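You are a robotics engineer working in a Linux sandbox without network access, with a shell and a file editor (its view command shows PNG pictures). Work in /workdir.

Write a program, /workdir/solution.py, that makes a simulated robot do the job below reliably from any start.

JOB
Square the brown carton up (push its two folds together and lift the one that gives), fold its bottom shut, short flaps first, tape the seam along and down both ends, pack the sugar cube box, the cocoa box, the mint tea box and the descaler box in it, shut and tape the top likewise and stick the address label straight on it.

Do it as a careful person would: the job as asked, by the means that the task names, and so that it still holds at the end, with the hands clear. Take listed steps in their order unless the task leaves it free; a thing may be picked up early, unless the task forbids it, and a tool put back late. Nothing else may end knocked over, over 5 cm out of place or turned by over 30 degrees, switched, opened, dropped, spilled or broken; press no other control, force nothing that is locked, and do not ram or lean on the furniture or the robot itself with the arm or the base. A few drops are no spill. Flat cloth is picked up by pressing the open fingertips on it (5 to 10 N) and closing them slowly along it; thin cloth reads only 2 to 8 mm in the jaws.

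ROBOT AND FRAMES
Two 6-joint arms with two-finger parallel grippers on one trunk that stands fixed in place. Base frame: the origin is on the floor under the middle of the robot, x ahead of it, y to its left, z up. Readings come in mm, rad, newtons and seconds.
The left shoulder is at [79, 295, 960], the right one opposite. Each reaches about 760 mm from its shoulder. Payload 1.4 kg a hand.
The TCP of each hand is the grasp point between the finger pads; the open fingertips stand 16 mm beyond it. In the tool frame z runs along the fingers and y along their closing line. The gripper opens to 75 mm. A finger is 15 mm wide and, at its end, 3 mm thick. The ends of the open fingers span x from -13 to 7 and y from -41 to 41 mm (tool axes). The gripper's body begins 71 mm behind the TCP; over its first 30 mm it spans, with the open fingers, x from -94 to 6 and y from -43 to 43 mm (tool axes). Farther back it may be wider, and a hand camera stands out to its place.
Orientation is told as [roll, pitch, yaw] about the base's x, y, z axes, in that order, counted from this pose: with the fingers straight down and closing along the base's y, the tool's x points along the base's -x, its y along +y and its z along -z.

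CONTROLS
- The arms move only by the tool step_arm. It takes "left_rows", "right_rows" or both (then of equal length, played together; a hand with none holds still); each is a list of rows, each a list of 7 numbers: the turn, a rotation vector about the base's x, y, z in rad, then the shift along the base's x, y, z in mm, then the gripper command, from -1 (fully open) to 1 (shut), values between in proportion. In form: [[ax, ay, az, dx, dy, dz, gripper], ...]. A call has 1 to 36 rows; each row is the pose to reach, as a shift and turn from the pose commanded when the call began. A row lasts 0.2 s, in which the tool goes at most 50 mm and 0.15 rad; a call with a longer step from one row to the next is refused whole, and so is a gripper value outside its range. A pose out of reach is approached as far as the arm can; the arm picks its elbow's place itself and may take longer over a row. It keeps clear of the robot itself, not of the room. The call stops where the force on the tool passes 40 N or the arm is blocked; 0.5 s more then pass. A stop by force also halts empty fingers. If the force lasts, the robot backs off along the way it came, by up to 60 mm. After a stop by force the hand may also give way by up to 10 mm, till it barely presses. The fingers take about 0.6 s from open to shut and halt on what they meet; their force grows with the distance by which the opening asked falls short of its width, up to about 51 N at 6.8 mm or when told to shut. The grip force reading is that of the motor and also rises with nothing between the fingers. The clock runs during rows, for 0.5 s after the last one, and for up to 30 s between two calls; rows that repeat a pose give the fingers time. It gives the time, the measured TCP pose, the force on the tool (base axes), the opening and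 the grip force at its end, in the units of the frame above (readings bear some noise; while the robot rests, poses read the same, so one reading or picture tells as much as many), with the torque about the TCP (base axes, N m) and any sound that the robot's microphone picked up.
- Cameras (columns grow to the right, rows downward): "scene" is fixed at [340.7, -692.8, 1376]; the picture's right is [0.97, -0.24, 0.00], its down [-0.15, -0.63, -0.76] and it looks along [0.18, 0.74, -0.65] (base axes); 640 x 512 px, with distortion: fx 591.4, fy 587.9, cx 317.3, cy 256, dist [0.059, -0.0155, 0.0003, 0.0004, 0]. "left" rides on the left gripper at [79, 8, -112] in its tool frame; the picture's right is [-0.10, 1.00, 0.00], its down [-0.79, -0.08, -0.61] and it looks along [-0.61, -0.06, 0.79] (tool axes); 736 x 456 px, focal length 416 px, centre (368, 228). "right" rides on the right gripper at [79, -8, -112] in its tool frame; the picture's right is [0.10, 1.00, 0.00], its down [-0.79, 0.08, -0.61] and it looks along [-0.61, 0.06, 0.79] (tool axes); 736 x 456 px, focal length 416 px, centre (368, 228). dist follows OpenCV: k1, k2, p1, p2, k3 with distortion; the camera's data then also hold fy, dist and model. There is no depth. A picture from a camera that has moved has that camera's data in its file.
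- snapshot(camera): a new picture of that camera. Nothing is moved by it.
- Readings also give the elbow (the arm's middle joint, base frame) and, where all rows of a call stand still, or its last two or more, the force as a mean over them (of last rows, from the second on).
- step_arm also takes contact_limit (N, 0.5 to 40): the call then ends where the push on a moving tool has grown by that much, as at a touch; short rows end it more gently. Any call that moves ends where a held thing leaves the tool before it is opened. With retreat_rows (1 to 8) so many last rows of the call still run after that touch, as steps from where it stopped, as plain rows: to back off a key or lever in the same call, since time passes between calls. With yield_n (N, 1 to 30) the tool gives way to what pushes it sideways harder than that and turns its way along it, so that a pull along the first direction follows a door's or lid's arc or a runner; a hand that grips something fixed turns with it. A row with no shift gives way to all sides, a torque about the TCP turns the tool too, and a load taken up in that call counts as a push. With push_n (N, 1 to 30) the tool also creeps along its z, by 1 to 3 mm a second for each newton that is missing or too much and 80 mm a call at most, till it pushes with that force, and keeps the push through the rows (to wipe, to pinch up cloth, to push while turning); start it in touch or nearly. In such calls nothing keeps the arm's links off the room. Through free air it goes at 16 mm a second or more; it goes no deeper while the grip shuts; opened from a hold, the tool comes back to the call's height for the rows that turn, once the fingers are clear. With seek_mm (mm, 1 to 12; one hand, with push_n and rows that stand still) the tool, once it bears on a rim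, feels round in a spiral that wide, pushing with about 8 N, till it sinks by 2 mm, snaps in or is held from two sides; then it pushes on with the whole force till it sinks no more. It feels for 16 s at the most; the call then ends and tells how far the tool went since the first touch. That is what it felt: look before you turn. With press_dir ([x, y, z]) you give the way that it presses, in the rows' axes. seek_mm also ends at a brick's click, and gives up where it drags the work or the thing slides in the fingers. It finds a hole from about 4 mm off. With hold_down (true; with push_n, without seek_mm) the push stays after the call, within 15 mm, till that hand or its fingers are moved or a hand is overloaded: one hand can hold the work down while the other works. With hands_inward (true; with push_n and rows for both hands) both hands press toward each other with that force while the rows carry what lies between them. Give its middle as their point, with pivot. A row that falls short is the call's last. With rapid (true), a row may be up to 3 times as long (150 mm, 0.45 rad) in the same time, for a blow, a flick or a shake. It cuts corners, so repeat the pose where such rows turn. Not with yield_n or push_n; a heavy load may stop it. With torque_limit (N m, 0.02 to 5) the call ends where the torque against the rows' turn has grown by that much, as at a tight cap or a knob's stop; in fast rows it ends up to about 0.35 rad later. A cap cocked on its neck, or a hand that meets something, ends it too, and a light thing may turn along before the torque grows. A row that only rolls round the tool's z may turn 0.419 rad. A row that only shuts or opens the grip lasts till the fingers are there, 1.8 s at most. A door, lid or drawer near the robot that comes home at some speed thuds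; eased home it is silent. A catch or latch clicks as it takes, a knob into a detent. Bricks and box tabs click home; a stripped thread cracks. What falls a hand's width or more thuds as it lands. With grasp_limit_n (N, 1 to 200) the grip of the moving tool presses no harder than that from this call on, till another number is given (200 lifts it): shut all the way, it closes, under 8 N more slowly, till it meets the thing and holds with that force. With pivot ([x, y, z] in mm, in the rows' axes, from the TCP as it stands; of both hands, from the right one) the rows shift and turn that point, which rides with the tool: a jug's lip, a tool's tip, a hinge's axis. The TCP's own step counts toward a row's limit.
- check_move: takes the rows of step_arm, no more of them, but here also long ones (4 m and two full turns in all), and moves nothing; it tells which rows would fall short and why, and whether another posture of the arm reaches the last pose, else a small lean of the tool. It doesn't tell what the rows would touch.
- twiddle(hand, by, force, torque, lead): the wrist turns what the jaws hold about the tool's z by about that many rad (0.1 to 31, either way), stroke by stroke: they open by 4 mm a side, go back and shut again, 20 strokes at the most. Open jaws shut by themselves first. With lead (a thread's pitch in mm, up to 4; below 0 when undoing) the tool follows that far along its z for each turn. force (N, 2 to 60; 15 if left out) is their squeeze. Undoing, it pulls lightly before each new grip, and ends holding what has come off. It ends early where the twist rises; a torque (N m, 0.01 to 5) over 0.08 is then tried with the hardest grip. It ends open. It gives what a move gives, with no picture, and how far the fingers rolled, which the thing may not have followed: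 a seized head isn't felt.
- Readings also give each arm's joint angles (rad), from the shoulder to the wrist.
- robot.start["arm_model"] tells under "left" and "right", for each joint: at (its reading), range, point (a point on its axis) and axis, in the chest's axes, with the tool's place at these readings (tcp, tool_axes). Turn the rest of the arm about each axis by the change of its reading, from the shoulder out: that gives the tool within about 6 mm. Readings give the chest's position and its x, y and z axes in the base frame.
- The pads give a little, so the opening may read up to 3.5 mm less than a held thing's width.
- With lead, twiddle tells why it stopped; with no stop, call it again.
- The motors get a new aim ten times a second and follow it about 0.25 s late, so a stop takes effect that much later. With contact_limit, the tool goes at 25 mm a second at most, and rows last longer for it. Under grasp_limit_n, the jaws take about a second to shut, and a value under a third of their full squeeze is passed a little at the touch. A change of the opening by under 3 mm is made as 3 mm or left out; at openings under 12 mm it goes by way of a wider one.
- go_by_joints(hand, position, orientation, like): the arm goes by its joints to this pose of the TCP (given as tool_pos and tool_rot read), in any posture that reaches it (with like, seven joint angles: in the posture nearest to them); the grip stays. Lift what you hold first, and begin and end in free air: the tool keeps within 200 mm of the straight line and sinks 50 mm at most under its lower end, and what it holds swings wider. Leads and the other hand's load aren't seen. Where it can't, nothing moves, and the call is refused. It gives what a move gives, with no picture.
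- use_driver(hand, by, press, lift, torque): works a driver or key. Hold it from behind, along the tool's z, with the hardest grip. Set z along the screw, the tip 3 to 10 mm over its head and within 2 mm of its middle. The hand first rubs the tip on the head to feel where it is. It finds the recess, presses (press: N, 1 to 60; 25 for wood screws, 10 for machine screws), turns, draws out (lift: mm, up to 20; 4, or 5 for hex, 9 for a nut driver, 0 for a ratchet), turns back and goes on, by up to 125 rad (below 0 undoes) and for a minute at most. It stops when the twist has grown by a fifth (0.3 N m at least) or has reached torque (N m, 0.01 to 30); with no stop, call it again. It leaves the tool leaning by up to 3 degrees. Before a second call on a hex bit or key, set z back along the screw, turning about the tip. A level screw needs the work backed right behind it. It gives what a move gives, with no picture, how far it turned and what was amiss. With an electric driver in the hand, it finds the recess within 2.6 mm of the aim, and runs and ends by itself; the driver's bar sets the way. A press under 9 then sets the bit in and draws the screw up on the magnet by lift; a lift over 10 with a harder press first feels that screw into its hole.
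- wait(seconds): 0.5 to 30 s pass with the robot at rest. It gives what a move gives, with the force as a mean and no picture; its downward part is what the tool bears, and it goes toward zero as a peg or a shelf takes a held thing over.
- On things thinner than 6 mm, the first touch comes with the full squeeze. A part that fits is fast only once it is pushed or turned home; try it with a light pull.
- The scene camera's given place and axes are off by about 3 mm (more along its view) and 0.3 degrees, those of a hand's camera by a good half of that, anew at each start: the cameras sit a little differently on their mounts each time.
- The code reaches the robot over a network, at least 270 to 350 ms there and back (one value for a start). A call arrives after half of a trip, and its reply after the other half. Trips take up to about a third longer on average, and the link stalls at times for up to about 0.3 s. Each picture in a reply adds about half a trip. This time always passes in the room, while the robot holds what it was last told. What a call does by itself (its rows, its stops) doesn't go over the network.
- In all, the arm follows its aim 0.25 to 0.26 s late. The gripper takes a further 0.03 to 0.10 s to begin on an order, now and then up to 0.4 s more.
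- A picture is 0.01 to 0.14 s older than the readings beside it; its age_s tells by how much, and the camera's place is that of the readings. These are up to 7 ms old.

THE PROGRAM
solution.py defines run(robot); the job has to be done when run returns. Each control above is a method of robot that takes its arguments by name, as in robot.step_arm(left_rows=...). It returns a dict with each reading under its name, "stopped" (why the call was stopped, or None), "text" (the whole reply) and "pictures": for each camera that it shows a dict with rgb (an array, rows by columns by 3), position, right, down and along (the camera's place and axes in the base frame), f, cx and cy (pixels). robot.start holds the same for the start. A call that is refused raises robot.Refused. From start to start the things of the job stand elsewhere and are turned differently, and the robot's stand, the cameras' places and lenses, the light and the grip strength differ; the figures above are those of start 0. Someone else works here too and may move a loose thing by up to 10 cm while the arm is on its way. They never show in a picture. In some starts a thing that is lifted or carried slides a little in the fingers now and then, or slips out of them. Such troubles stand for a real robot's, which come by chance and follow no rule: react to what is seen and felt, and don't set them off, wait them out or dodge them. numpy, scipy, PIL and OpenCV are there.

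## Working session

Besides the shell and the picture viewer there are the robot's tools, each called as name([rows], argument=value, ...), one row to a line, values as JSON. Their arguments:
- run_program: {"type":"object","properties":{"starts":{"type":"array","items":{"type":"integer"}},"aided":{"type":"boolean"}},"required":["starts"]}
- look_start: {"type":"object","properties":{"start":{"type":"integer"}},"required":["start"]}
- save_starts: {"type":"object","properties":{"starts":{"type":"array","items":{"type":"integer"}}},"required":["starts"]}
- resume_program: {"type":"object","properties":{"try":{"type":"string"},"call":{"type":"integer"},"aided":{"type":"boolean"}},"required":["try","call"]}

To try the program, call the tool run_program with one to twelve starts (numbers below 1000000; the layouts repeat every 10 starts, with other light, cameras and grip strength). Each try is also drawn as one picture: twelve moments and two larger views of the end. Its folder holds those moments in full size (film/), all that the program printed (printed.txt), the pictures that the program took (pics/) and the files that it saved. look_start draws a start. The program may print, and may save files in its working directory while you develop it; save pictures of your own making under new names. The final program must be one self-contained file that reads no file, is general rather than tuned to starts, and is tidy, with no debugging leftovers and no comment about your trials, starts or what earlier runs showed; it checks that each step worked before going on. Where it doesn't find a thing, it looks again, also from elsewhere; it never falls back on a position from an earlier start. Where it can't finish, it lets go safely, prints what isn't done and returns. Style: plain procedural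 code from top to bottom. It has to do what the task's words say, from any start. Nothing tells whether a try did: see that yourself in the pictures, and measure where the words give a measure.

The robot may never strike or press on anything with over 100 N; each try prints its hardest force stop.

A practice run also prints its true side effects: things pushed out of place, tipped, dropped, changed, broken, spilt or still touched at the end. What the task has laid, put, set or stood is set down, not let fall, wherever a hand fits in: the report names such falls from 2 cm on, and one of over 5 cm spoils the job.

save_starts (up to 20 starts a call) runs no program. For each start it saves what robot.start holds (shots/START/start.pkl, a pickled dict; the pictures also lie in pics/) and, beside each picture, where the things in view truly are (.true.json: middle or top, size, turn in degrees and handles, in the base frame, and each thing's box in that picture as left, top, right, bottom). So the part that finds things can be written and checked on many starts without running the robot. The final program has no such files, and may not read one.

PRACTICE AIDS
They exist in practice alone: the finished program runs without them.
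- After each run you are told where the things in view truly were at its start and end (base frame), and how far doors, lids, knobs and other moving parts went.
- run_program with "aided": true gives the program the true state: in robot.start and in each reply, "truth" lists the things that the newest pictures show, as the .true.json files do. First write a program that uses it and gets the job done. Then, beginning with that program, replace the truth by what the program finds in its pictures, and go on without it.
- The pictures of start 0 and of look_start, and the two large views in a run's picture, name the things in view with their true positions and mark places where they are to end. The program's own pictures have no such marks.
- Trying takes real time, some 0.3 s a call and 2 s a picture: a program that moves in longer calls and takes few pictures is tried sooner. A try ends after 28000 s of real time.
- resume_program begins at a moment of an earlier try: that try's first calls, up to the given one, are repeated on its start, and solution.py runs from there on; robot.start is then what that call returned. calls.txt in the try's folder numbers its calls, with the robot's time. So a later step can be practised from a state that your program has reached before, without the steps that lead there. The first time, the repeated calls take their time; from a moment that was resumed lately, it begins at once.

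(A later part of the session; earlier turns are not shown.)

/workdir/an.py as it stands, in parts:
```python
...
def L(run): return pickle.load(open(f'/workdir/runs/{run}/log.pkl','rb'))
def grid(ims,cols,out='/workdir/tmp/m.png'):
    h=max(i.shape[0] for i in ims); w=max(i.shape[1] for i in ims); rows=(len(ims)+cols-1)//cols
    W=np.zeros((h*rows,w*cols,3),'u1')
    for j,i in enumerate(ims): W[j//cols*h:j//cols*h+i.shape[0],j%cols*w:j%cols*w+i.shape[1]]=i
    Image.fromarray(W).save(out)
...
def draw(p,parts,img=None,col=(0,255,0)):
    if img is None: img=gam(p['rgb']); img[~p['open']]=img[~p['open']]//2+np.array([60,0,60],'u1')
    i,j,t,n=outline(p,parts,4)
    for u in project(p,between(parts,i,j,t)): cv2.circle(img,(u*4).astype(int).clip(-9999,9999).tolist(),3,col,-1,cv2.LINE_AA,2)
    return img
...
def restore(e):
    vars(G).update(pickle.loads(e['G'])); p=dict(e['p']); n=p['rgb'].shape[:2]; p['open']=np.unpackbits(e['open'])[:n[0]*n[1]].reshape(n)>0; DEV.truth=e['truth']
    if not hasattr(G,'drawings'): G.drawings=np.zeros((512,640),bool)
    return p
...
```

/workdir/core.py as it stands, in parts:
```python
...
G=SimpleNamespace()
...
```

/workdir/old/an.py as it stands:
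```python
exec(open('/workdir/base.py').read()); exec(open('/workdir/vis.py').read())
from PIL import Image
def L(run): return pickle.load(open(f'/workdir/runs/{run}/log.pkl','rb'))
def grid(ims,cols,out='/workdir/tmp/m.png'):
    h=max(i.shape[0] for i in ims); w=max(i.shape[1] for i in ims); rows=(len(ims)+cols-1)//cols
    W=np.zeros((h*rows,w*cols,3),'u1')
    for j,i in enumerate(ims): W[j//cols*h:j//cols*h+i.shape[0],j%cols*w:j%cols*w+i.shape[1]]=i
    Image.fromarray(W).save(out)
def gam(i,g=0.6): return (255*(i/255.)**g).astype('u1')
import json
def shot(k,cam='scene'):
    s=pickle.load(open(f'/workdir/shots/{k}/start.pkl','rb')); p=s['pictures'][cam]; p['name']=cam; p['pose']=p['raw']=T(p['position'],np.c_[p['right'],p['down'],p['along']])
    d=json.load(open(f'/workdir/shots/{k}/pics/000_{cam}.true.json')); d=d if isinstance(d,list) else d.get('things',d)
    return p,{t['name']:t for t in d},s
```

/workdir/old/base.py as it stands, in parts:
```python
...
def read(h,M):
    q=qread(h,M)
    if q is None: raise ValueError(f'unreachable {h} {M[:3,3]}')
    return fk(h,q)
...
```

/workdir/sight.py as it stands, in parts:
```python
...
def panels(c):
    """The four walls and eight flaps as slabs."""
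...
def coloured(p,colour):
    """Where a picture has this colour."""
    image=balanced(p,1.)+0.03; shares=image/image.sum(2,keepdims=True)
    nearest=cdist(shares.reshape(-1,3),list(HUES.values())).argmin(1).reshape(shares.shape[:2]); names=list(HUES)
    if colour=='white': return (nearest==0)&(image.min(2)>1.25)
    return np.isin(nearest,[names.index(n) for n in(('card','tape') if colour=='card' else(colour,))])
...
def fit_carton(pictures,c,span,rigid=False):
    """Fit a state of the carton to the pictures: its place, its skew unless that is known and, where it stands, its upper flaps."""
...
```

```bash
cd /workdir && grep -n "^def \|^####" sight.py; sed -n '/^def fit_carton/,$p' sight.py | head -150
```

```text
2:#### The things
16:def appearance(name):
21:def solids(name):
29:def carton(frame,skew,flaps):
36:def centre(c): return np.array([75*np.cos(c.skew),0,CARD+75*np.sin(c.skew)])
37:def panels(c):
48:def middle(c=None):
52:def placed(M,c=None):
55:def lying(c): return abs(c.frame[2,1])<0.5
56:def upper_flaps(c):
60:def folded(flaps,angle,c=None):
63:def flat(frame): return carton(frame,rad(2.2),np.zeros(8))
65:#### Pictures
71:def mount(h):
75:def camera_pose(p,errors=None):
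78:def project(p,points):
83:def depth(p,points): return ap(inv(p['pose']),points)[...,2]
84:def lookup(image,pixels):
88:def paint(p,parts,balls=()):
97:def arm_shadow(p,h,q):
103:def snap(name):
111:def balanced(p,blur): return cv2.GaussianBlur(p['rgb'].astype('f4'),(0,0),blur)*G.gains[p['name']].astype('f4')
112:def coloured(p,colour):
118:def share(p,colour,parts):
121:def outline(p,parts,step):
134:def between(parts,i,j,t):
136:def search(pictures,colour,shape,span,step,turns):
153:def edges(contrast,pixels,normals,radius):
161:def refine(pictures,colour,shape,start,spread,radii):
182:def doubt(fit):
185:def without(p,parts): return dict(p,open=p['open']&(cv2.dilate(paint(p,parts),np.ones((5,5),'u1'))==0))
186:def behind_things(p,place,spared='carton'):
190:def locate(name,pictures,guess,span,turn):
203:def hidden(p,points,slabs):
210:def rims(slabs):
214:def flap_support(p,c,flap,turns):
224:def fit_carton(pictures,c,span,rigid=False):
251:#### Looking
254:def looking(h,target,heading,elevation,distance,row=110,roll=0.):
259:def overlook(h,target,distance,aside=0.,elevation=1.15):
268:def glances(h,target,distance):
273:def find(name,scene=None):
282:def spot(name,h):
286:def inspect(name,h,point,distance):
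295:def see_carton(*states,span=130,retreat=True):
309:def confirm_carton():
313:def choose_parking(p):
318:def survey():
327:def balance(p,c):
331:#### Calibration
335:def aloft(h,q):
339:def calibration_views(h,p,count):
359:def resect(p,radii):
366:def adjust(sightings):
377:def calibrate():
def fit_carton(pictures,c,span,rigid=False):
    """Fit a state of the carton to the pictures: its place, its skew unless that is known and, where it stands, its upper flaps."""
    loose=[] if lying(c) else [flap for flap in upper_flaps(c) if c.flaps[flap]!=SHUT]; place=ap(c.frame,centre(c))
    def state(dx,dy,turn,skew=0.,*bends):
        new=carton(slid(c.frame,dx,dy,turn,centre(c)),max(c.skew+skew,0.03),c.flaps); new.flaps[loose[:len(bends)]]+=bends
        return new
    def shape(*x): return panels(state(*x))
    def cover(x):
        """Card within the outline less all else within it, in square mm."""
        parts=shape(*x); return sum((paint(p,parts)*weight).sum() for p,weight in zip(pictures,weights))/len(pictures)
    pictures=[behind_things(p,place) for p in pictures]
    for p in pictures:
        if p['name']=='scene': p['open']&=~G.drawings
    weights=[(coloured(p,'card')*2.-1)*p['open']*(depth(p,middle()[:3,3])/p['f'])**2 for p in pictures]
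    x=max(np.zeros(4),np.r_[search(pictures,'card',shape,span,14,np.linspace(-0.7,0.7,15)),0],key=cover); spread=[30,30,0.3,0.002 if rigid else 0.1]
    if lying(c) and not rigid: x[3]=max(np.arange(-0.4,0.41,0.1),key=lambda skew: cover([*x[:3],skew])-700*abs(skew))
    x=np.r_[refine(pictures,'card',shape,x,spread,(14,7)).x,np.zeros(len(loose))]
    for k,flap in enumerate(loose):
        bends=np.arange(-0.12,0.13,0.03) if c.flaps[flap]==G.carton.flaps[flap] else np.arange(-1.6,2.3,0.03)-c.flaps[flap]
        support=sum(flap_support(p,state(*x),flap,c.flaps[flap]+bends) for p in pictures)
        x[4+k]=bends[np.argmax(support-np.minimum(100*abs(bends),20+20*abs(bends)))]
        DEV.sup[k]=support
    fit=refine(pictures,'card',shape,x,spread+[0.03]*len(loose),(7,4,2.5))
    fit.carton=state(*fit.x); fit.cover=cover(fit.x); fit.good=fit.agree>0.6 and fit.seen>0.35 and doubt(fit)<3
    log('  carton',[p['name'] for p in pictures],fit.x[:2],np.degrees(fit.x[2:]),'seen %.2f agree %.2f doubt %.1f cover %.0f'%(fit.seen,fit.agree,doubt(fit),fit.cover))
    return fit

#### Looking
# Where things are first looked for, how far round that, and by how much they may be turned.
USUAL={'leaflet':((710,-80),160,0.45),'tape gun':((630,-440),170,0.6),'label':((630,220),170,0.7),**{name:((440,240),240,PI/2) for name in sorted(BOXES,reverse=True)}}
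def looking(h,target,heading,elevation,distance,row=110,roll=0.):
    """Tool pose whose camera has the target in this row, above the fingers."""
    along=Rz(heading)@Ry(elevation)@EX; right=Rz(heading)@EY
    R=np.c_[right,np.cross(along,right),along]@Rz(roll)@Rx(np.arctan2(row-228,416))
    return pose(target-along*distance,R)@inv(mount(h))
def overlook(h,target,distance,aside=0.,elevation=1.15):
    """A picture of the target from a free pose of a hand, or None where there is none."""
    things=obstacles(); heading=azimuth(target-shoulder(h))+aside
    ways=product(np.arange(-1.2,1.21,0.3),np.arange(-0.45,0.31,0.15),(1,1.2,0.85,1.45))
    for turn,rise,scale in sorted(ways,key=lambda way: abs(way[0])*0.4+abs(way[1])+abs(way[2]-1)):
        M=looking(h,target,heading+turn,elevation+rise,distance*scale)
        if room(h,M)>0.1 and M[0,3]>180 and M[2,3]>TABLE+120 and clearances(h,angles(h,M),75,things).min()>25:
            travel(**{h:M},openings={h:75}); return snap(h)
    return None
def glances(h,target,distance):
    """Pictures of the surroundings of a place, each from elsewhere."""
    for offset,aside,scale in(((0,0),0,1),((0,0),0.7,1.3),((80,0),-0.7,1.3),((-80,80),0,1.3),((-80,-80),0,1.3),((80,80),0,1.3)):
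        p=overlook(h,target+np.r_[offset,0],distance*scale,aside)
        if p is not None: yield p
def find(name,scene=None):
    """Find a thing in a picture of the scene, or else with a hand's camera."""
    place,span,turn=USUAL[name]; guess=G.things.get(name,pose([*place,TABLE])); h='right' if name in('tape gun','leaflet') else 'left'
    target=ap(guess,np.concatenate(appearance(name)[1]).mean(0)); M=locate(name,[scene or snap('scene')],guess,span,turn)
    if M is None:
        for p in glances(h,target,350):
            M=locate(name,[p],guess,span,turn)
            if M is not None: break
    require(M is not None,f'the {name} is not to be seen'); G.things[name]=M; compare(name)
def spot(name,h):
    """Take a thing's place anew from a hand close over it. It must still be about where it was."""
    M=locate(name,[snap(h)],G.things[name],20,0.2); G.sought=name
    require(M is not None and alike(M,G.things[name],25,0.25),f'the {name} is not where it was'); G.things[name]=M; compare(name)
def inspect(name,h,point,distance):
    """Take a thing's place anew from a hand's camera that looks at a point of it."""
    for _ in range(3):
        before=G.things[name]; p=overlook(h,ap(before,point),distance); require(p is not None,f'the {name} is out of reach')
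        M=locate(name,[p],before,60,0.45)
        if M is None: park(h); find(name); continue
        G.things[name]=M; compare(name)
        if norm(ap(M,point)-ap(before,point))<40: return
    raise Trouble(f'the {name} is not to be seen from near')
def see_carton(*states,span=130,retreat=True):
    """Find the carton, which is in one of these states. Where it is hidden and the arms may retreat, look again and from elsewhere."""
    def judge(pictures):
        fit=max((fit_carton(pictures,c,span,not retreat) for c in states),key=lambda fit: fit.cover+2e4*fit.agree)
        if fit.good: G.carton=fit.carton; compare('carton')
        return fit.good
    if judge([snap('scene')]) or not retreat: return
    park(); scene=snap('scene')
    if judge([scene]): return
    for h in SIDE:
        for p in glances(h,ap(states[0].frame,centre(states[0])),450):
            if judge([scene,p]): return
        park(h)
    raise Trouble('the carton is not to be seen')
def confirm_carton():
    """With the hands about to touch it, check that the carton has not been moved meanwhile."""
    fit=fit_carton([snap('scene')],G.carton,130,True); same=alike(middle(fit.carton),middle(),8+3*G.tries,0.07+0.02*G.tries); compare('carton',fit.carton)
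    require(same or not fit.good and fit.seen<0.5,'the carton is not where it was')
def choose_parking(p):
    """For each arm, the posture out of the way that hides least of the table from the scene camera."""
    table=paint(p,[block((280,-430,TABLE),(660,330,TABLE+150))])
    postures=[np.r_[swing,bends,PI/2,0] for swing in(-0.9,-1.4,-0.4) for bends in((0,1.7,1.2),(-0.5,2.1,1.2))]
    for h in SIDE: G.park[h]=min(postures,key=lambda q: (arm_shadow(p,h,q)&table).sum()+400*abs(q[0]+0.9))
def survey():
    """Find the flat carton and all the other things."""
    park(); p=snap('scene'); G.drawings=np.zeros_like(p['open']); G.things.clear()
    see_carton(G.carton or flat(pose([470,-30,TABLE],Rz(-PI/2))),span=200); G.carton=flat(G.carton.frame); balance(p,G.carton)
    for name in USUAL: find(name,p)
    G.homes=dict(G.things); G.table_front=np.concatenate([panels(G.carton),*map(solids,BOXES)])[...,0].min()
    G.things['beyond the boxes']=pose([0,max(G.things[name][1,3] for name in BOXES)+120,TABLE])
    drawn=coloured(p,'card')&(paint(p,solids('leaflet'))>0)
    G.drawings=cv2.dilate(drawn.astype('u1'),np.ones((5,5),'u1'))>0
def balance(p,c):
    """Set a camera's colours by the card."""
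    G.gains[p['name']]=CARD_COLOUR/np.median(p['rgb'][(paint(p,panels(c))>0)&p['open']],0)

#### Calibration
# Expected size of an arm's errors: six joint offsets, then shift and turn of its base and of its camera.
ARM_SPREAD=np.array([2.5,6,6,8,6,8,10,5,4,1.5,3,1.5,2,2,3,0.8,0.8,0.8])
SCENE_SPREAD=np.array([3,3,6,1,1,1])
def aloft(h,q):
    """Whether a hand is well above all that stands on the table, and over the middle of it."""
    points=ap(forward(h,q),np.concatenate(hand_parts(75)))
    return points[:,2].min()>TABLE+100 and 170<points[:,0].min() and points[:,0].max()<630 and (points[:,1]*SIDE[h]).min()>-280
def calibration_views(h,p,count):
    """Postures from which a hand's camera sees the flat carton, chosen to tell most about the arm's errors."""
    random=np.random.default_rng(1); parts=panels(G.carton); options=[]
    for _ in range(4000):
        target=ap(G.carton.frame,[*random.uniform([0,-70],[150,70]),0])
        turn,*way=random.uniform([-1.7,0.7,230,70,-0.9],[1.7,1.7,430,150,0.9])
        M=looking(h,target,azimuth(target-shoulder(h))+turn,*way)
        if room(h,M)<0.12 or not aloft(h,angles(h,M)): continue
        q=angles(h,M); view=dict(p,pose=M@mount(h)); i,j,t,normals=outline(view,parts,20); points=between(parts,i,j,t); pixels=project(view,points)
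        shown=lookup(p['open'],pixels)
        def moved(camera): return ((project(dict(p,pose=camera),points)-pixels)*normals).sum(1)[shown]
        own=np.array([moved(view['pose']@nudge(d)) for d in np.eye(6)])
        if shown.mean()<0.4 or np.linalg.eigvalsh(own@own.T)[0]<0.04: continue
        effect=np.array([moved(posed(h,q,G.errors[h]+d)@mount(h)@nudge(d[12:])) for d in np.diag(ARM_SPREAD)/10])
        options.append((q,effect@effect.T*3))
        if len(options)==80: break
    known=np.eye(18); chosen=[]
    for _ in range(min(count,len(options))):
        q,gain=options.pop(np.argmax([np.linalg.slogdet(known+gain)[1] for _,gain in options])); known=known+gain; chosen.append(q)
    return chosen
def resect(p,radii):
    """A camera's pose in the flat carton's frame from one picture, with the weights that it deserves; or None."""
    given=inv(G.carton.frame)@p['pose']; parts=panels(flat(np.eye(4)))
    fit=refine([p],'card',lambda *x: ap(p['pose']@inv(given@nudge(x)),parts),np.zeros(6),[40]*6,radii)
    if fit.agree<0.7: return None
    noise=np.linalg.inv(fit.known)*(2.5/4)**-2+np.diag([.5,.5,.5,1,1,1])*(0.02 if p['name']=='scene' else 0.3)
    return p,given@nudge(fit.x),np.linalg.cholesky(np.linalg.inv(noise)).T*0.6
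def adjust(sightings):
    """Fit the errors of both arms and of the scene camera, and the carton's place, to all the sightings."""
    def misfit(x):
        errors=dict(zip(('left','right','scene'),np.split(x[:42],[18,36]))); back=inv(slid(G.carton.frame,*x[42:44],x[44]/200)); terms=[]
        for p,seen,weights in sightings:
            E=inv(seen)@back@camera_pose(p,errors[p['name']]); terms.append(weights@np.r_[E[:3,3],rotvec(E[:3,:3])*200])
        return np.concatenate(terms+[x/np.r_[ARM_SPREAD,ARM_SPREAD,SCENE_SPREAD,30,30,30]])
    fit=least_squares(misfit,np.r_[G.errors['left'],G.errors['right'],G.errors['scene'],0,0,0],loss='cauchy' if len(sightings)>6 else 'soft_l1',f_scale=2.5,max_nfev=15); x=fit.x
```

```bash
cd /workdir && ls runs/142_start61 runs/142_start63; grep -v "^#" runs/142_start61/dbg.txt | sed -n '/== 9/,$p' | cut -c1-220 | head -70; cat runs/142_start61/printed.txt
```

```text
runs/142_start61:
calls.txt
dbg.txt
film
film.png
log.pkl
pics
printed.txt
solution.py
st_0.pkl
st_1.pkl
st_2.pkl
st_3.pkl
st_4.pkl
st_5.pkl
st_6.pkl
st_7.pkl
st_8.pkl

runs/142_start63:
calls.txt
dbg.txt
film
film.png
log.pkl
pics
printed.txt
solution.py
st_0.pkl
st_1.pkl
st_2.pkl
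st_3.pkl
== 9 tape the seam 51s 13:24:51
  locate tape gun ['right'] [0.9 3.1 0. ] seen 0.95 agree 0.94 fill 0.97 doubt 0.2
  SEE tape gun [ 645. -306.  779.] 51 err [1.4 0.7 0. ] 1.1
  route right 2 14 lack 0 
TROUBLE a move was cut short (stopped in row 6 (right hand): the held thing left the tool; the commanded pose is now the measured one) [('tape', 1202), ('run_gun', 1168), ('travel', 305)]
  carton ['scene'] [ 0.1 -0. ] [ 0.   0.   0.1 -0.  -0.3  0. ] seen 1.00 agree 0.98 doubt 0.3 cover 50472
  carton ['scene'] [0.1 0.5] [-0.2 -0. ] seen 1.00 agree 0.88 doubt 0.4 cover 49980
  SEE carton [493. -90. 877.] 141 sk 87 [43 98 41 93  0  0  0  0]
  locate cocoa box ['scene'] [-0.   0.1 -0. ] seen 0.85 agree 1.00 fill 0.88 doubt 1.0
  SEE cocoa box [397. 313. 770.] 10 err [ 0.6 -5.   0. ] -1.0
  locate descaler box ['scene'] [ 0.1 -0.   0. ] seen 0.73 agree 1.00 fill 0.98 doubt 1.2
  SEE descaler box [550. 327. 765.] -5 err [ 1.  -5.6  0. ] -1.4
  locate mint tea box ['scene'] [ 0.1 -0.   0. ] seen 1.00 agree 1.00 fill 0.98 doubt 1.0
  SEE mint tea box [542. 221. 770.] 28 err [-1.1 -4.4  0. ] -0.4
  locate label ['scene'] [0. 0. 0.] seen 1.00 agree 1.00 fill 0.90 doubt 0.7
  SEE label [646. 278. 825.] 2 err [ 0.2 -5.   0. ] 0.6
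  locate sugar cube box ['scene'] [-0. -0.  0.] seen 1.00 agree 0.85 fill 0.99 doubt 1.0
  SEE sugar cube box [405. 213. 768.] -25 err [ 2.5 -3.   0. ] 0.2
  locate tape gun ['scene'] [60.4 -7.2  0.6] seen 0.79 agree 0.97 fill 0.97 doubt 0.4
  SEE tape gun [ 641. -255.  779.] 85
  best of rated 1.00 @1 turn_gun.<locals>.ratings
  best of rated -20.00 @1 carry_gun.<locals>.ratings
  locate tape gun ['right'] [6.1 1.5 0. ] seen 0.92 agree 0.82 fill 0.97 doubt 0.3
  SEE tape gun [ 645. -252.  779.] 86 err [ 0.7 -1.4  0. ] 0.9
TROUBLE a pose is out of reach of the right arm [('tape', 1202), ('turn_gun', 1095), ('carry_gun', 1087), ('take_gun', 1078), ('travel', 296)]
  carton ['scene'] [-0.  0.] [ 0.  -0.  -0.2  0.  -0.3  0. ] seen 1.00 agree 0.98 doubt 0.3 cover 50473
  carton ['scene'] [0.1 0.5] [-0.1 -0. ] seen 1.00 agree 0.87 doubt 0.3 cover 50030
  SEE carton [493. -90. 877.] 141 sk 87 [43 98 42 93  0  0  0  0]
  locate cocoa box ['scene'] [ 0.  0. -0.] seen 0.86 agree 1.00 fill 0.88 doubt 1.0
  SEE cocoa box [397. 313. 770.] 10 err [ 0.6 -5.   0. ] -1.1
  locate descaler box ['scene'] [-0.   0.1 -0. ] seen 0.73 agree 1.00 fill 0.98 doubt 1.2
  SEE descaler box [550. 327. 765.] -6 err [ 0.9 -5.6  0. ] -1.5
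  locate mint tea box ['scene'] [-0.1  0.1 -0. ] seen 1.00 agree 1.00 fill 0.98 doubt 1.0
  SEE mint tea box [542. 221. 770.] 28 err [-1.1 -4.3  0. ] -0.5
  locate label ['scene'] [-0. -0.  0.] seen 1.00 agree 1.00 fill 0.90 doubt 0.7
  SEE label [646. 278. 825.] 2 err [ 0.2 -5.   0. ] 0.6
  locate sugar cube box ['scene'] [ 0.1  0.1 -0. ] seen 1.00 agree 0.86 fill 0.98 doubt 1.0
  SEE sugar cube box [405. 213. 768.] -25 err [ 2.6 -2.9  0. ] 0.2
  best of rated 1.00 @1 turn_gun.<locals>.ratings
  best of rated -20.00 @1 carry_gun.<locals>.ratings
  locate tape gun ['right'] [-1.   0.5  0. ] seen 0.95 agree 0.86 fill 0.97 doubt 0.2
  SEE tape gun [ 643. -251.  779.] 86 err [ 1.1 -0.2  0. ] 0.9
TROUBLE a pose is out of reach of the right arm [('tape', 1202), ('turn_gun', 1095), ('carry_gun', 1087), ('take_gun', 1078), ('travel', 296)]
  carton ['scene'] [ 0.  -0.1] [-0.  -0.   0.  -0.  -0.3  0. ] seen 1.00 agree 1.00 doubt 0.3 cover 50517
  carton ['scene'] [0.1 0.4] [-0.1 -0. ] seen 1.00 agree 0.88 doubt 0.4 cover 50065
  SEE carton [493. -90. 877.] 141 sk 87 [43 98 41 93  0  0  0  0]
  locate cocoa box ['scene'] [ 0. -0.  0.] seen 0.85 agree 1.00 fill 0.88 doubt 1.0
  SEE cocoa box [397. 313. 770.] 10 err [ 0.6 -5.1  0. ] -1.1
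  locate descaler box ['scene'] [-0.  0.  0.] seen 0.74 agree 1.00 fill 0.98 doubt 1.2
  SEE descaler box [550. 327. 765.] -6 err [ 0.9 -5.6  0. ] -1.5
  locate mint tea box ['scene'] [ 0.1  0.  -0. ] seen 1.00 agree 1.00 fill 0.98 doubt 1.0
  SEE mint tea box [542. 221. 770.] 27 err [-1.1 -4.3  0. ] -0.6
  locate label ['scene'] [ 0. -0. -0.] seen 1.00 agree 1.00 fill 0.90 doubt 0.7
  SEE label [646. 278. 825.] 2 err [ 0.2 -5.   0. ] 0.6
  locate sugar cube box ['scene'] [-0. -0.  0.] seen 1.00 agree 0.85 fill 0.99 doubt 1.0
  SEE sugar cube box [405. 213. 768.] -25 err [ 2.6 -2.9  0. ] 0.2
  best of rated 1.00 @1 turn_gun.<locals>.ratings
  best of rated -20.00 @1 carry_gun.<locals>.ratings
  locate tape gun ['right'] [ 0.1  0.  -0. ] seen 0.93 agree 0.87 fill 0.98 doubt 0.2
  SEE tape gun [ 644. -251.  779.] 86 err [ 1.1 -0.6  0. ] 0.8
TROUBLE a pose is out of reach of the right arm [('tape', 1202), ('turn_gun', 1095), ('carry_gun', 1087), ('take_gun', 1078), ('travel', 296)]
== END 13:25:39
Could not tape the seam: a move was cut short (stopped in row 6 (right hand): the held thing left the tool; the commanded pose is now the measured one).
Could not tape the seam: a pose is out of reach of the right arm.
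Could not tape the seam: a pose is out of reach of the right arm.
Could not tape the seam: a pose is out of reach of the right arm.
```

```bash
cd /workdir && sed -n '/== 3/,$p' runs/142_start63/dbg.txt | grep -v "best of\|route" | cut -c1-230 | head -90
```

```text
== 3 square the carton 32s 13:21:21
#108 t=255 L [ 285.9 -138.6  813.4] e=[-1.9 -1.2 -2.1] F=[ 0.1 -1.1  1.2] w=0.0; 
#109 t=258 R [ 473.1 -359.7  876.1] e=[ 3.4 -4.2 -0.9] F=[-8.5  2.  -1. ] w=0.0; 
  carton ['scene'] [-0.3  0.5] [-0.  -0.1] seen 0.54 agree 0.99 doubt 0.3 cover 30406
  SEE carton [ 467. -160.  787.] 97 sk 27 [0 0 0 0 0 0 0 0] err [-0.7 -1.7 -1.3] 0.3 true sk 27 [0 0 0 0 0 0 0 0] tilt 0
#111 t=261 L [ 315.5 -134.3  773.9] e=[-2.2 -0.2 -0.7] F=[-1.2  1.6  1.5] w=0.0; R [ 472.5 -359.4  818.4] e=[ 2.7 -3.8  1.4] F=[-1.8 -0.4  0.9] w=0.0; 
#112 t=262 L [ 318.1 -132.9  773.9] e=[ 0.5  1.2 -0.7] F=[-2.   3.   1.5] w=0.0; 
#113 t=264 L [ 343.2 -132.2  765.4] e=[ 2.7 -0.7  1.9] F=[-3.1  5.8  3.2] w=0.0; 
#114 t=266 L [ 340.4 -129.4  757. ] e=[ 22.7 -20.8  44.7] F=[-1.  -0.5 10.8] w=0.0; 
#115 t=271 R [ 459.9 -229.   901.8] e=[  6.1 -12.6   3.3] F=[-1.4 -2.3 -0.7] w=0.0; 
#116 t=275 R [ 442.1 -109.   860. ] e=[  5.8 -13.9  14.7] F=[-3.8 -6.1  8.5] w=0.0; 
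#117 t=296 
#118 t=302 R [ 464.  -281.8  948.2] e=[ 2.9 -3.  -1.5] F=[-2.3  0.4 -2.7] w=0.0; 
#119 t=306 L [ 288.8 -134.9  811.4] e=[ 0.9  2.8 -4.2] F=[ 0.8 -2.7 -3.5] w=0.0; 
#120 t=321 L [ 239.2  537.4 1003.1] e=[-0.2 -1.4 -3.3] F=[ 1.   0.6 -0.9] w=0.0; 
#121 t=324 R [ 172.9 -428.   998.5] e=[-1.1 -0.2  3. ] F=[ 0.9 -1.1  3.9] w=0.0; 
  carton ['scene'] [0. 0.] [ 0. -0.] seen 1.00 agree 0.67 doubt 0.3 cover 67556
  carton ['scene'] [-12.   96.1] [-4.8 -6.3] seen 1.00 agree 0.26 doubt 2.3 cover 46302
  SEE carton [460. -94. 828.] 97 sk 90 [0 0 0 0 0 0 0 0] err [-0.1 -5.5 -0.2] -0.1 true sk 92 [0 0 0 0 0 0 0 0] tilt 0
SAVED 3 call 122
== 4 turn the bottom up 45s 13:22:23
#123 t=331 L [434.7  57.2 839.7] e=[ 2.1  2.7 -1.9] F=[0.5 1.  1.5] w=0.0; 
#124 t=335 R [ 467.1 -247.6  840.9] e=[ 0.6 -3.1  1.2] F=[-1.3 -0.6  2.8] w=0.0; 
  carton ['scene'] [0.2 6.2] [0.3 0.1] seen 0.37 agree 0.82 doubt 0.6 cover 26620
  SEE carton [460. -88. 828.] 97 sk 90 [0 0 0 0 0 0 0 0] err [-0.2  0.8 -0.5] 0.5 true sk 92 [0 0 0 0 0 0 0 0] tilt 0
#126 t=338 L [436.1  41.3 839.6] e=[ 1.6  3.7 -2. ] F=[-3.6  3.1  1. ] w=0.0; R [ 465.  -230.3  838.2] e=[ 0.4 -2.7 -1.5] F=[ 2.4 -1.5 -2.1] w=0.0; 
#127 t=339 L [434.3  36.4 841. ] e=[-0.2 -1.1 -0.6] F=[-0.4  1.7 -1.1] w=0.0; R [ 465.8 -229.1  840.2] e=[ 1.2 -1.5  0.6] F=[ 2.4 -0.9 -1.5] w=0.0; 
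#128 t=340 R [ 464.  -227.3  839.1] e=[-0.6  0.3 -0.6] F=[ 2.5  0.  -1.3] w=0.0; 
#129 t=343 L [434.4  20.  849.1] e=[  4.3  25.6 -19.4] F=[-1.6  7.2  0.2] w=0.0; R [ 456.9 -212.   837.6] e=[ 13.  -20.1  -6.4] F=[ 0.8 -7.5 -0.7] w=0.0; 
#130 t=346 L [476.6  39.9 851.7] e=[13.4 23.4 -8.9] F=[-4.2  7.1  1.6] w=0.0; R [ 470.6 -194.   838.9] e=[ 11.5 -22.1  -6.9] F=[ 0.4 -7.7  0.9] w=0.0; 
#131 t=349 L [475.6  72.3 842.2] e=[ 0.5 -3.4  0.7] F=[ 2.6 -2.2 -3.2] w=0.0; R [ 476.2 -223.1  839.4] e=[ 1.4  2.3 -0.3] F=[-0.5  1.3 -1.8] w=0.0; 
#132 t=354 L [ 241.2  539.6 1007.7] e=[1.9 0.9 1.4] F=[-0.3 -0.6 -1.9] w=0.0; 
#133 t=358 R [ 177.  -431.1  997.8] e=[ 3.1 -3.3  2.3] F=[ 0.5 -0.3 -2.1] w=0.0; 
  carton ['scene'] [ 1.3 17.8] [ -1.  -12.9] seen 0.93 agree 0.89 doubt 0.3 cover 58050
  SEE carton [486. -74. 826.] 89 sk 77 [0 0 0 0 0 0 0 0] err [-1.  -1.9 -0.1] 0.0 true sk 76 [0 0 0 0 0 0 0 0] tilt 0
#135 t=366 L [464.5  66.5 875.2] e=[-2.1 -5.4  2.9] F=[0.1 0.4 2.1] w=36.1; 
#136 t=371 R [ 459.8 -216.6  872. ] e=[-1.4  2.4 -0.4] F=[-2.6 -1.6  3.8] w=36.1; 
  carton ['scene'] [104.9  -7.3] [-6.7 -0. ] seen 0.51 agree 0.50 doubt 0.8 cover 24260
  SEE carton [591. -81. 826.] 82 sk 77 [0 0 0 0 0 0 0 0] err [103.9  -9.5  -0.2] -6.7 true sk 76 [0 0 0 0 0 0 0 0] tilt 0
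TROUBLE the carton is not where it was [('tumble', 962), ('confirm_carton', 618)]
#138 t=373 L [464.   64.3 875.9] e=[ 0.1 -2.3  1.3] F=[ 2.9  0.6 -1.9] w=36.1; R [ 460.4 -214.4  872.7] e=[0.5 2.1 0.7] F=[-3.4 -0.4  4.8] w=36.1; 
#139 t=375 L [446.1 105.2 874.6] e=[-0.6 -2.8 -3.3] F=[ 2.4 -0.8 -1.3] w=36.1; 
#140 t=377 R [ 440.7 -255.4  871.3] e=[-0.4  2.  -3.8] F=[-0.1  1.9 -3.4] w=36.1; 
#141 t=384 L [ 238.9  535.9 1004.1] e=[-0.4 -2.8 -2.3] F=[ 0.6  1.2 -2.3] w=36.1; 
#142 t=389 R [ 176.2 -431.2  997.7] e=[ 2.3 -3.3  2.2] F=[ 0.4  0.9 -2.1] w=36.1; 
  carton ['scene'] [-0.  0.] [-0. -0.] seen 0.93 agree 0.89 doubt 0.3 cover 61025
  carton ['scene'] [ 84.5 -99.2] [45.9 -2.7 -0.7  5.2  1.   1.7] seen 0.83 agree 0.30 doubt 1.5 cover 36043
  SEE carton [486. -74. 826.] 89 sk 77 [0 0 0 0 0 0 0 0] err [-1.  -1.9 -0.1] 0.0 true sk 76 [0 0 0 0 0 0 0 0] tilt 0
  locate label ['scene'] [ 0.   0.2 -0. ] seen 0.67 agree 1.00 fill 0.96 doubt 1.0
  SEE label [598. 173. 825.] -4 err [-0.8 -1.4  0. ] 0.7
  locate sugar cube box ['scene'] [ 0.5 -0.1 -0. ] seen 0.62 agree 1.00 fill 0.99 doubt 1.2
  SEE sugar cube box [354. 160. 768.] -14 err [-1.5 -1.4  0. ] -0.0
  locate mint tea box ['scene'] [-253.5 -253.5    1.7] seen 0.16 agree 0.00 fill 0.00 doubt 58.3
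  locate cocoa box ['scene'] [-0.  -0.5  0. ] seen 0.69 agree 0.92 fill 0.86 doubt 1.2
  SEE cocoa box [364. 269. 770.] -18 err [-1.8 -0.7  0. ] 0.4
  locate descaler box ['scene'] [0.1 0.  0. ] seen 0.43 agree 1.00 fill 0.94 doubt 1.9
  SEE descaler box [478. 219. 765.] 7 err [-1.9 -2.1  0. ] -0.1
#145 t=400 L [465.   71.3 872.3] e=[-1.5 -0.6 -0.1] F=[0.4 0.1 3. ] w=36.1; 
#146 t=406 R [ 462.1 -215.6  873.2] e=[0.9 3.4 0.9] F=[-1.2 -0.3  0.4] w=36.1; 
  carton ['scene'] [106.1  -6.9] [-6.2 -0. ] seen 0.51 agree 0.47 doubt 0.8 cover 23812
  SEE carton [592. -81. 826.] 83 sk 77 [0 0 0 0 0 0 0 0] err [105.1  -9.2  -0.2] -6.3 true sk 76 [0 0 0 0 0 0 0 0] tilt 0
TROUBLE the carton is not where it was [('tumble', 962), ('confirm_carton', 618)]
#148 t=408 L [463.2  70.9 870.8] e=[-1.7 -0.4 -1.5] F=[1.6 1.1 2. ] w=36.1; R [ 462.6 -213.   874. ] e=[0.4 2.6 0.9] F=[-0.5 -1.3  2. ] w=36.1; 
#149 t=409 L [445.8 111.6 872.1] e=[-1.9 -1.2 -3.4] F=[ 2.4 -1.3 -3.4] w=36.1; 
#150 t=412 R [ 444.8 -256.   875.4] e=[ 1.4  0.4 -1. ] F=[ 1.7 -2.2 -0.2] w=36.1; 
#151 t=419 L [ 238.9  540.4 1008.4] e=[-0.5  1.7  2.1] F=[ 0.7 -0.3 -2.3] w=36.1; 
#152 t=424 R [ 177.1 -431.5  999.9] e=[ 3.2 -3.7  4.3] F=[ 1.2 -1.2 -1.9] w=36.1; 
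  carton ['scene'] [-0.  0.] [-0. -0.] seen 0.93 agree 0.90 doubt 0.3 cover 61030
  carton ['scene'] [ 21.3 -70.4] [-7.7 16.3  1.5  1.7 -5.2  0. ] seen 1.00 agree 0.32 doubt 1.2 cover 20220
  SEE carton [486. -74. 826.] 89 sk 77 [0 0 0 0 0 0 0 0] err [-1.  -1.9 -0.1] 0.0 true sk 76 [0 0 0 0 0 0 0 0] tilt 0
  locate label ['scene'] [-0. -0.  0.] seen 0.67 agree 1.00 fill 0.96 doubt 1.0
  SEE label [598. 173. 825.] -4 err [-0.8 -1.4  0. ] 0.7
  locate sugar cube box ['scene'] [ 0. -0. -0.] seen 0.62 agree 1.00 fill 0.99 doubt 1.2
  SEE sugar cube box [354. 160. 768.] -14 err [-1.4 -1.4  0. ] -0.3
  locate mint tea box ['scene'] [-253.5 -253.5    1.9] seen 0.12 agree 0.00 fill 0.00 doubt 58.3
  locate cocoa box ['scene'] [-0. -0. -0.] seen 0.69 agree 0.91 fill 0.86 doubt 1.2
  SEE cocoa box [364. 269. 770.] -18 err [-1.8 -0.8  0. ] 0.2
  locate descaler box ['scene'] [ 0.1 -0.   0. ] seen 0.43 agree 1.00 fill 0.94 doubt 1.9
  SEE descaler box [478. 219. 765.] 7 err [-1.8 -2.1  0. ] -0.1
#155 t=435 L [464.   69.5 874.7] e=[-2.6 -2.5  2.4] F=[0.2 0.4 2.9] w=36.1; 
#156 t=441 R [ 459.4 -219.1  874.9] e=[-1.8 -0.1  2.6] F=[-0.8 -0.7  2.8] w=36.1; 
  carton ['scene'] [103.4  -6.6] [-6.2 -0. ] seen 0.51 agree 0.51 doubt 0.8 cover 24578
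  SEE carton [589. -81. 826.] 83 sk 77 [0 0 0 0 0 0 0 0] err [102.4  -8.9  -0.2] -6.3 true sk 76 [0 0 0 0 0 0 0 0] tilt 0
TROUBLE the carton is not where it was [('tumble', 962), ('confirm_carton', 618)]
#158 t=442 L [463.4  68.  874.3] e=[-0.4 -1.4 -0.5] F=[ 3.1  1.1 -3.1] w=36.1; R [ 458.6 -219.2  877.6] e=[-0.8 -0.1  2.9] F=[ 2.  -0.1 -2.6] w=36.1; 
#159 t=444 L [445.  108.3 875.8] e=[-1.6 -2.6 -2.3] F=[ 2.8 -0.8 -3.9] w=36.1; 
#160 t=446 R [ 439.6 -258.1  874.9] e=[-1.2  1.8 -3.2] F=[ 0.9  2.8 -4.4] w=36.1; 
#161 t=454 L [ 243.2  539.7 1007.9] e=[3.9 1.  1.5] F=[ 1.6 -0.1 -1.6] w=36.1; 
#162 t=458 R [ 177.6 -429.1  998.7] e=[ 3.8 -1.2  3.2] F=[ 0.8  0.1 -0.9] w=36.1; 
  carton ['scene'] [-0.  0.] [-0. -0.] seen 0.93 agree 0.89 doubt 0.3 cover 61016
```

```bash
cd /workdir && cat > t8.py <<'EOF'
exec(open('an.py').read())
E=[e for e in L('142_start63') if e['stage']==4 and e['p']['name']=='scene']
print([e['n'] for e in E])
e=[e for e in E if e['n']==137][0]; p=restore(e)
f=fit_carton([p],G.carton,130,True); f0=fit_carton([p],G.carton,0,True)
a=draw(p,panels(G.carton)); a=draw(p,panels(f.carton),a,(255,0,0))
b=(coloured(p,'card')*255).astype('u1'); b=np.dstack([b,b*p['open'],b*p['open']]).astype('u1')
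grid([a,b],2)
EOF
python3 t8.py; sed -n 103,202p sight.py; grep -h "SEE carton" runs/1[0-4]*_start*/dbg.txt | awk '{for(i=1;i<=NF;i++) if($i=="true"){print $(i+2)}}' | sort -n | uniq -c | awk '$2>60' | tr '\n' ';'
```

```text
[125, 134, 137, 143, 144, 147, 153, 154, 157, 163, 164, 167]
  carton ['scene'] [104.9  -7.3] [-6.7 -0. ] seen 0.51 agree 0.50 doubt 0.8 cover 24260
  carton ['scene'] [0.4 0.2] [-0.  -0.1] seen 0.28 agree 0.97 doubt 0.7 cover 20357
def snap(name):
    """A new picture, with its camera's true pose and the pixels that the arms leave open."""
    p=G.robot.snapshot(camera=name)['pictures'][name]; p['name']=name; p['given']=pose(p['position'],np.c_[p['right'],p['down'],p['along']])
    if name in SIDE: p['given']=inv(reading(name))@p['given']; p['joints']=joints(name)
    p['pose']=camera_pose(p); grow=9 if name=='scene' else 21
    p['open']=cv2.dilate(sum(arm_shadow(p,h,joints(h)) for h in SIDE),np.ones((grow,grow),'u1'))==0
    keep_picture(p)
    return p
def balanced(p,blur): return cv2.GaussianBlur(p['rgb'].astype('f4'),(0,0),blur)*G.gains[p['name']].astype('f4')
def coloured(p,colour):
    """Where a picture has this colour."""
    image=balanced(p,1.)+0.03; shares=image/image.sum(2,keepdims=True)
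    nearest=cdist(shares.reshape(-1,3),list(HUES.values())).argmin(1).reshape(shares.shape[:2]); names=list(HUES)
    if colour=='white': return (nearest==0)&(image.min(2)>1.25)
    return np.isin(nearest,[names.index(n) for n in(('card','tape') if colour=='card' else(colour,))])
def share(p,colour,parts):
    """How much of what a picture shows of these parts has this colour."""
    inside=(paint(p,parts)>0)&p['open']; return coloured(p,colour)[inside].sum()/(inside.sum()+1)
def outline(p,parts,step):
    """Points along the outline of convex parts: the corners that each lies between, how far along, and its outward normal."""
    corners=np.concatenate(parts); pixels=project(p,corners); first=np.cumsum([0]+[len(part) for part in parts])
    hulls=[a+cv2.convexHull(pixels[a:b].astype('f4'),returnPoints=False)[:,0] for a,b in zip(first,first[1:])]
    i=np.concatenate(hulls); j=np.concatenate([np.roll(hull,-1) for hull in hulls]); run=pixels[j]-pixels[i]
    normals=np.c_[run[:,1],-run[:,0]]/np.maximum(norm(run,axis=1,keepdims=True),1e-9)
    counts=np.rint(norm(corners[j]-corners[i],axis=1)/step).astype(int); edge=np.repeat(np.arange(len(i)),counts)
    t=np.concatenate([(np.arange(n)+0.5)/max(n,1) for n in counts])[:,None]; points=corners[i[edge]]*(1-t)+corners[j[edge]]*t
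    keep=depth(p,points)>40; starts=np.cumsum([0]+[len(hull) for hull in hulls[:-1]])
    for out in(1.5,3,6):
        beyond=(project(p,points)+normals[edge]*out)@normals.T-(normals*pixels[i]).sum(1)
        keep&=np.maximum.reduceat(beyond,starts,axis=1).min(1)>0
    return i[edge][keep],j[edge][keep],t[keep],normals[edge][keep]
def between(parts,i,j,t):
    corners=np.concatenate(parts); return corners[i]*(1-t)+corners[j]*t
def search(pictures,colour,shape,span,step,turns):
    """The slide (dx, dy, turn) at which shape(dx, dy, turn) best frames the colour."""
    maps=[(p,coloured(p,colour)*p['open'],p['open']) for p in pictures]; best=np.zeros(3)
    for span,step,turns in((span,step,turns),(step*1.5,step/2,np.linspace(-1,1,5)*np.ptp(turns)/len(turns))):
        grid=np.array([(x,y,0) for x,y in product(np.arange(-span,span+1,step),repeat=2)]); found=[]
        for turn in best[2]+turns:
            parts=shape(best[0],best[1],turn); score=np.zeros(len(grid))
            for p,mask,seen in maps:
                i,j,t,normals=outline(p,parts,8); some=slice(None,None,1+len(i)//70); points=between(parts,i,j,t)[some]
                if not len(points): continue
                out=normals[some]@p['pose'][:3,:2].T*step*0.8
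                inner,outer=(project(p,grid[:,None]+points+side*out) for side in(-1,1))
                both=lookup(seen,inner)&lookup(seen,outer)
                score+=(both*(lookup(mask,inner)*1.2-0.2-lookup(mask,outer))).mean(1)
            found.append((score.max(),*(best[:2]+grid[score.argmax(),:2]),turn))
        best=np.array(max(found)[1:])
    return best
def edges(contrast,pixels,normals,radius):
    """Along each normal, the place where the contrast falls most steeply, and whether it is an edge."""
    offsets=np.arange(-radius-1,radius+1.1,0.5); at=(pixels[:,None]+normals[:,None]*offsets[:,None]).astype('f4')
    profile=cv2.remap(contrast,at[...,0],at[...,1],cv2.INTER_LINEAR,borderMode=cv2.BORDER_REPLICATE)
    fall=profile[:,:-4]-profile[:,4:]; offsets=offsets[2:-2]
    k=np.clip((fall*(1-0.3*abs(offsets)/radius)).argmax(1),1,len(offsets)-2); a,b,c=(fall[np.arange(len(k)),k+d] for d in(-1,0,1))
    offset=offsets[k]+0.25*np.clip((a-c)/np.minimum(a-2*b+c,-1e-6),-2,2)
    return pixels+normals*offset[:,None],b>0.07
def refine(pictures,colour,shape,start,spread,radii):
    """Fit shape(*x) to the edges in the pictures, x being within about spread of start; the radii of the search are in mm.

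    Returns x, the share of the outline that is in view, the share of that which meets an edge, and how well x is known.
    """
    contrasts=[balanced(p,0.7)@np.float32(CONTRAST[colour]) for p in pictures]; x=np.array(start,float)
    def misfit(x,matches):
        parts=shape(*x); off=np.concatenate([((project(p,between(parts,*where))-edge)*normals).sum(1)/slack for p,where,edge,normals,slack in matches])
        return np.r_[np.sign(off)*np.sqrt(np.log1p(off**2)),(x-start)/spread]
    for radius in radii:
        parts=shape(*x); matches=[]; whole=seen=0; step=np.clip(np.ptp(np.concatenate(parts),axis=0).max()/30,3,7)
        for p,contrast in zip(pictures,contrasts):
            i,j,t,normals=outline(p,parts,step); points=between(parts,i,j,t); pixels=project(p,points); whole+=len(i)
            shown=lookup(p['open'],pixels+normals*3)&lookup(p['open'],pixels-normals*3); seen+=shown.sum()
            if not shown.any(): continue
            reach=max(2.5,radius*p['f']/np.median(depth(p,points)))
            edge,real=edges(contrast,pixels,normals,reach); ok=shown&real&lookup(p['open'],edge)
            matches.append((p,(i[ok],j[ok],t[ok]),edge[ok],normals[ok],reach/4))
        if sum(len(m[2]) for m in matches)<12: return SimpleNamespace(x=x,seen=seen/max(whole,1),agree=0.,known=np.diag(1/np.square(spread)))
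        fit=least_squares(misfit,x,x_scale=spread,max_nfev=12,args=(matches,)); x=fit.x
    return SimpleNamespace(x=x,seen=seen/whole,agree=(abs(fit.fun[:-len(x)])<1.33).sum()/seen,known=fit.jac.T@fit.jac)
def doubt(fit):
    """Standard error of a fitted slide, in mm on a lever of 100 mm."""
    return norm(np.sqrt(np.diag(np.linalg.inv(fit.known))[:3])*[1,1,100])
def without(p,parts): return dict(p,open=p['open']&(cv2.dilate(paint(p,parts),np.ones((5,5),'u1'))==0))
def behind_things(p,place,spared='carton'):
    """The picture with those pixels shut that things nearer than a place may hide."""
    parts=[part for name in G.things if name!=spared for part in solids(name)]+list(panels(G.carton) if spared!='carton' else [])
    return without(p,[part for part in parts if norm(part.mean(0)-p['pose'][:3,3])<norm(place-p['pose'][:3,3])])
def locate(name,pictures,guess,span,turn):
    """A thing's pose within span and turn of a guess, or None."""
    colour,parts,height=appearance(name); guess=shift(guess,EZ*(height-guess[2,3])); pivot=np.concatenate(parts).mean(0)
    def shape(*x): return [ap(slid(guess,*x,pivot),part) for part in parts]
    size=np.ptp(np.concatenate(parts),axis=0).max(); step=20 if name=='leaflet' else 9
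    if name=='label': pictures=[without(p,solids('leaflet')) for p in pictures]
    start=search(pictures,colour,shape,span,step,np.linspace(-turn,turn,3+int(turn*size/step/1.5)))
    pictures=[behind_things(p,ap(slid(guess,*start,pivot),pivot),name) for p in pictures]
    fit=refine(pictures,colour,shape,start,[30,30,0.4],(step*1.2,step/2,3,2))
    fill=max(share(p,colour,shape(*fit.x)) for p in pictures)
    log('  locate',name,[p['name'] for p in pictures],fit.x,'seen %.2f agree %.2f fill %.2f doubt %.1f'%(fit.seen,fit.agree,fill,doubt(fit)))
    if fit.agree>(0.6 if name in BOXES else 0.45) and fill>0.45 and fit.seen>0.3 and doubt(fit)<4: return slid(guess,*fit.x,pivot)
    return None
      2 74;     11 76;      3 77;      2 78;      1 79;      4 81;      2 84;      1 85;      6 86;    250 87;    341 88;    109 89;     15 90;      7 91;     54 92;
```

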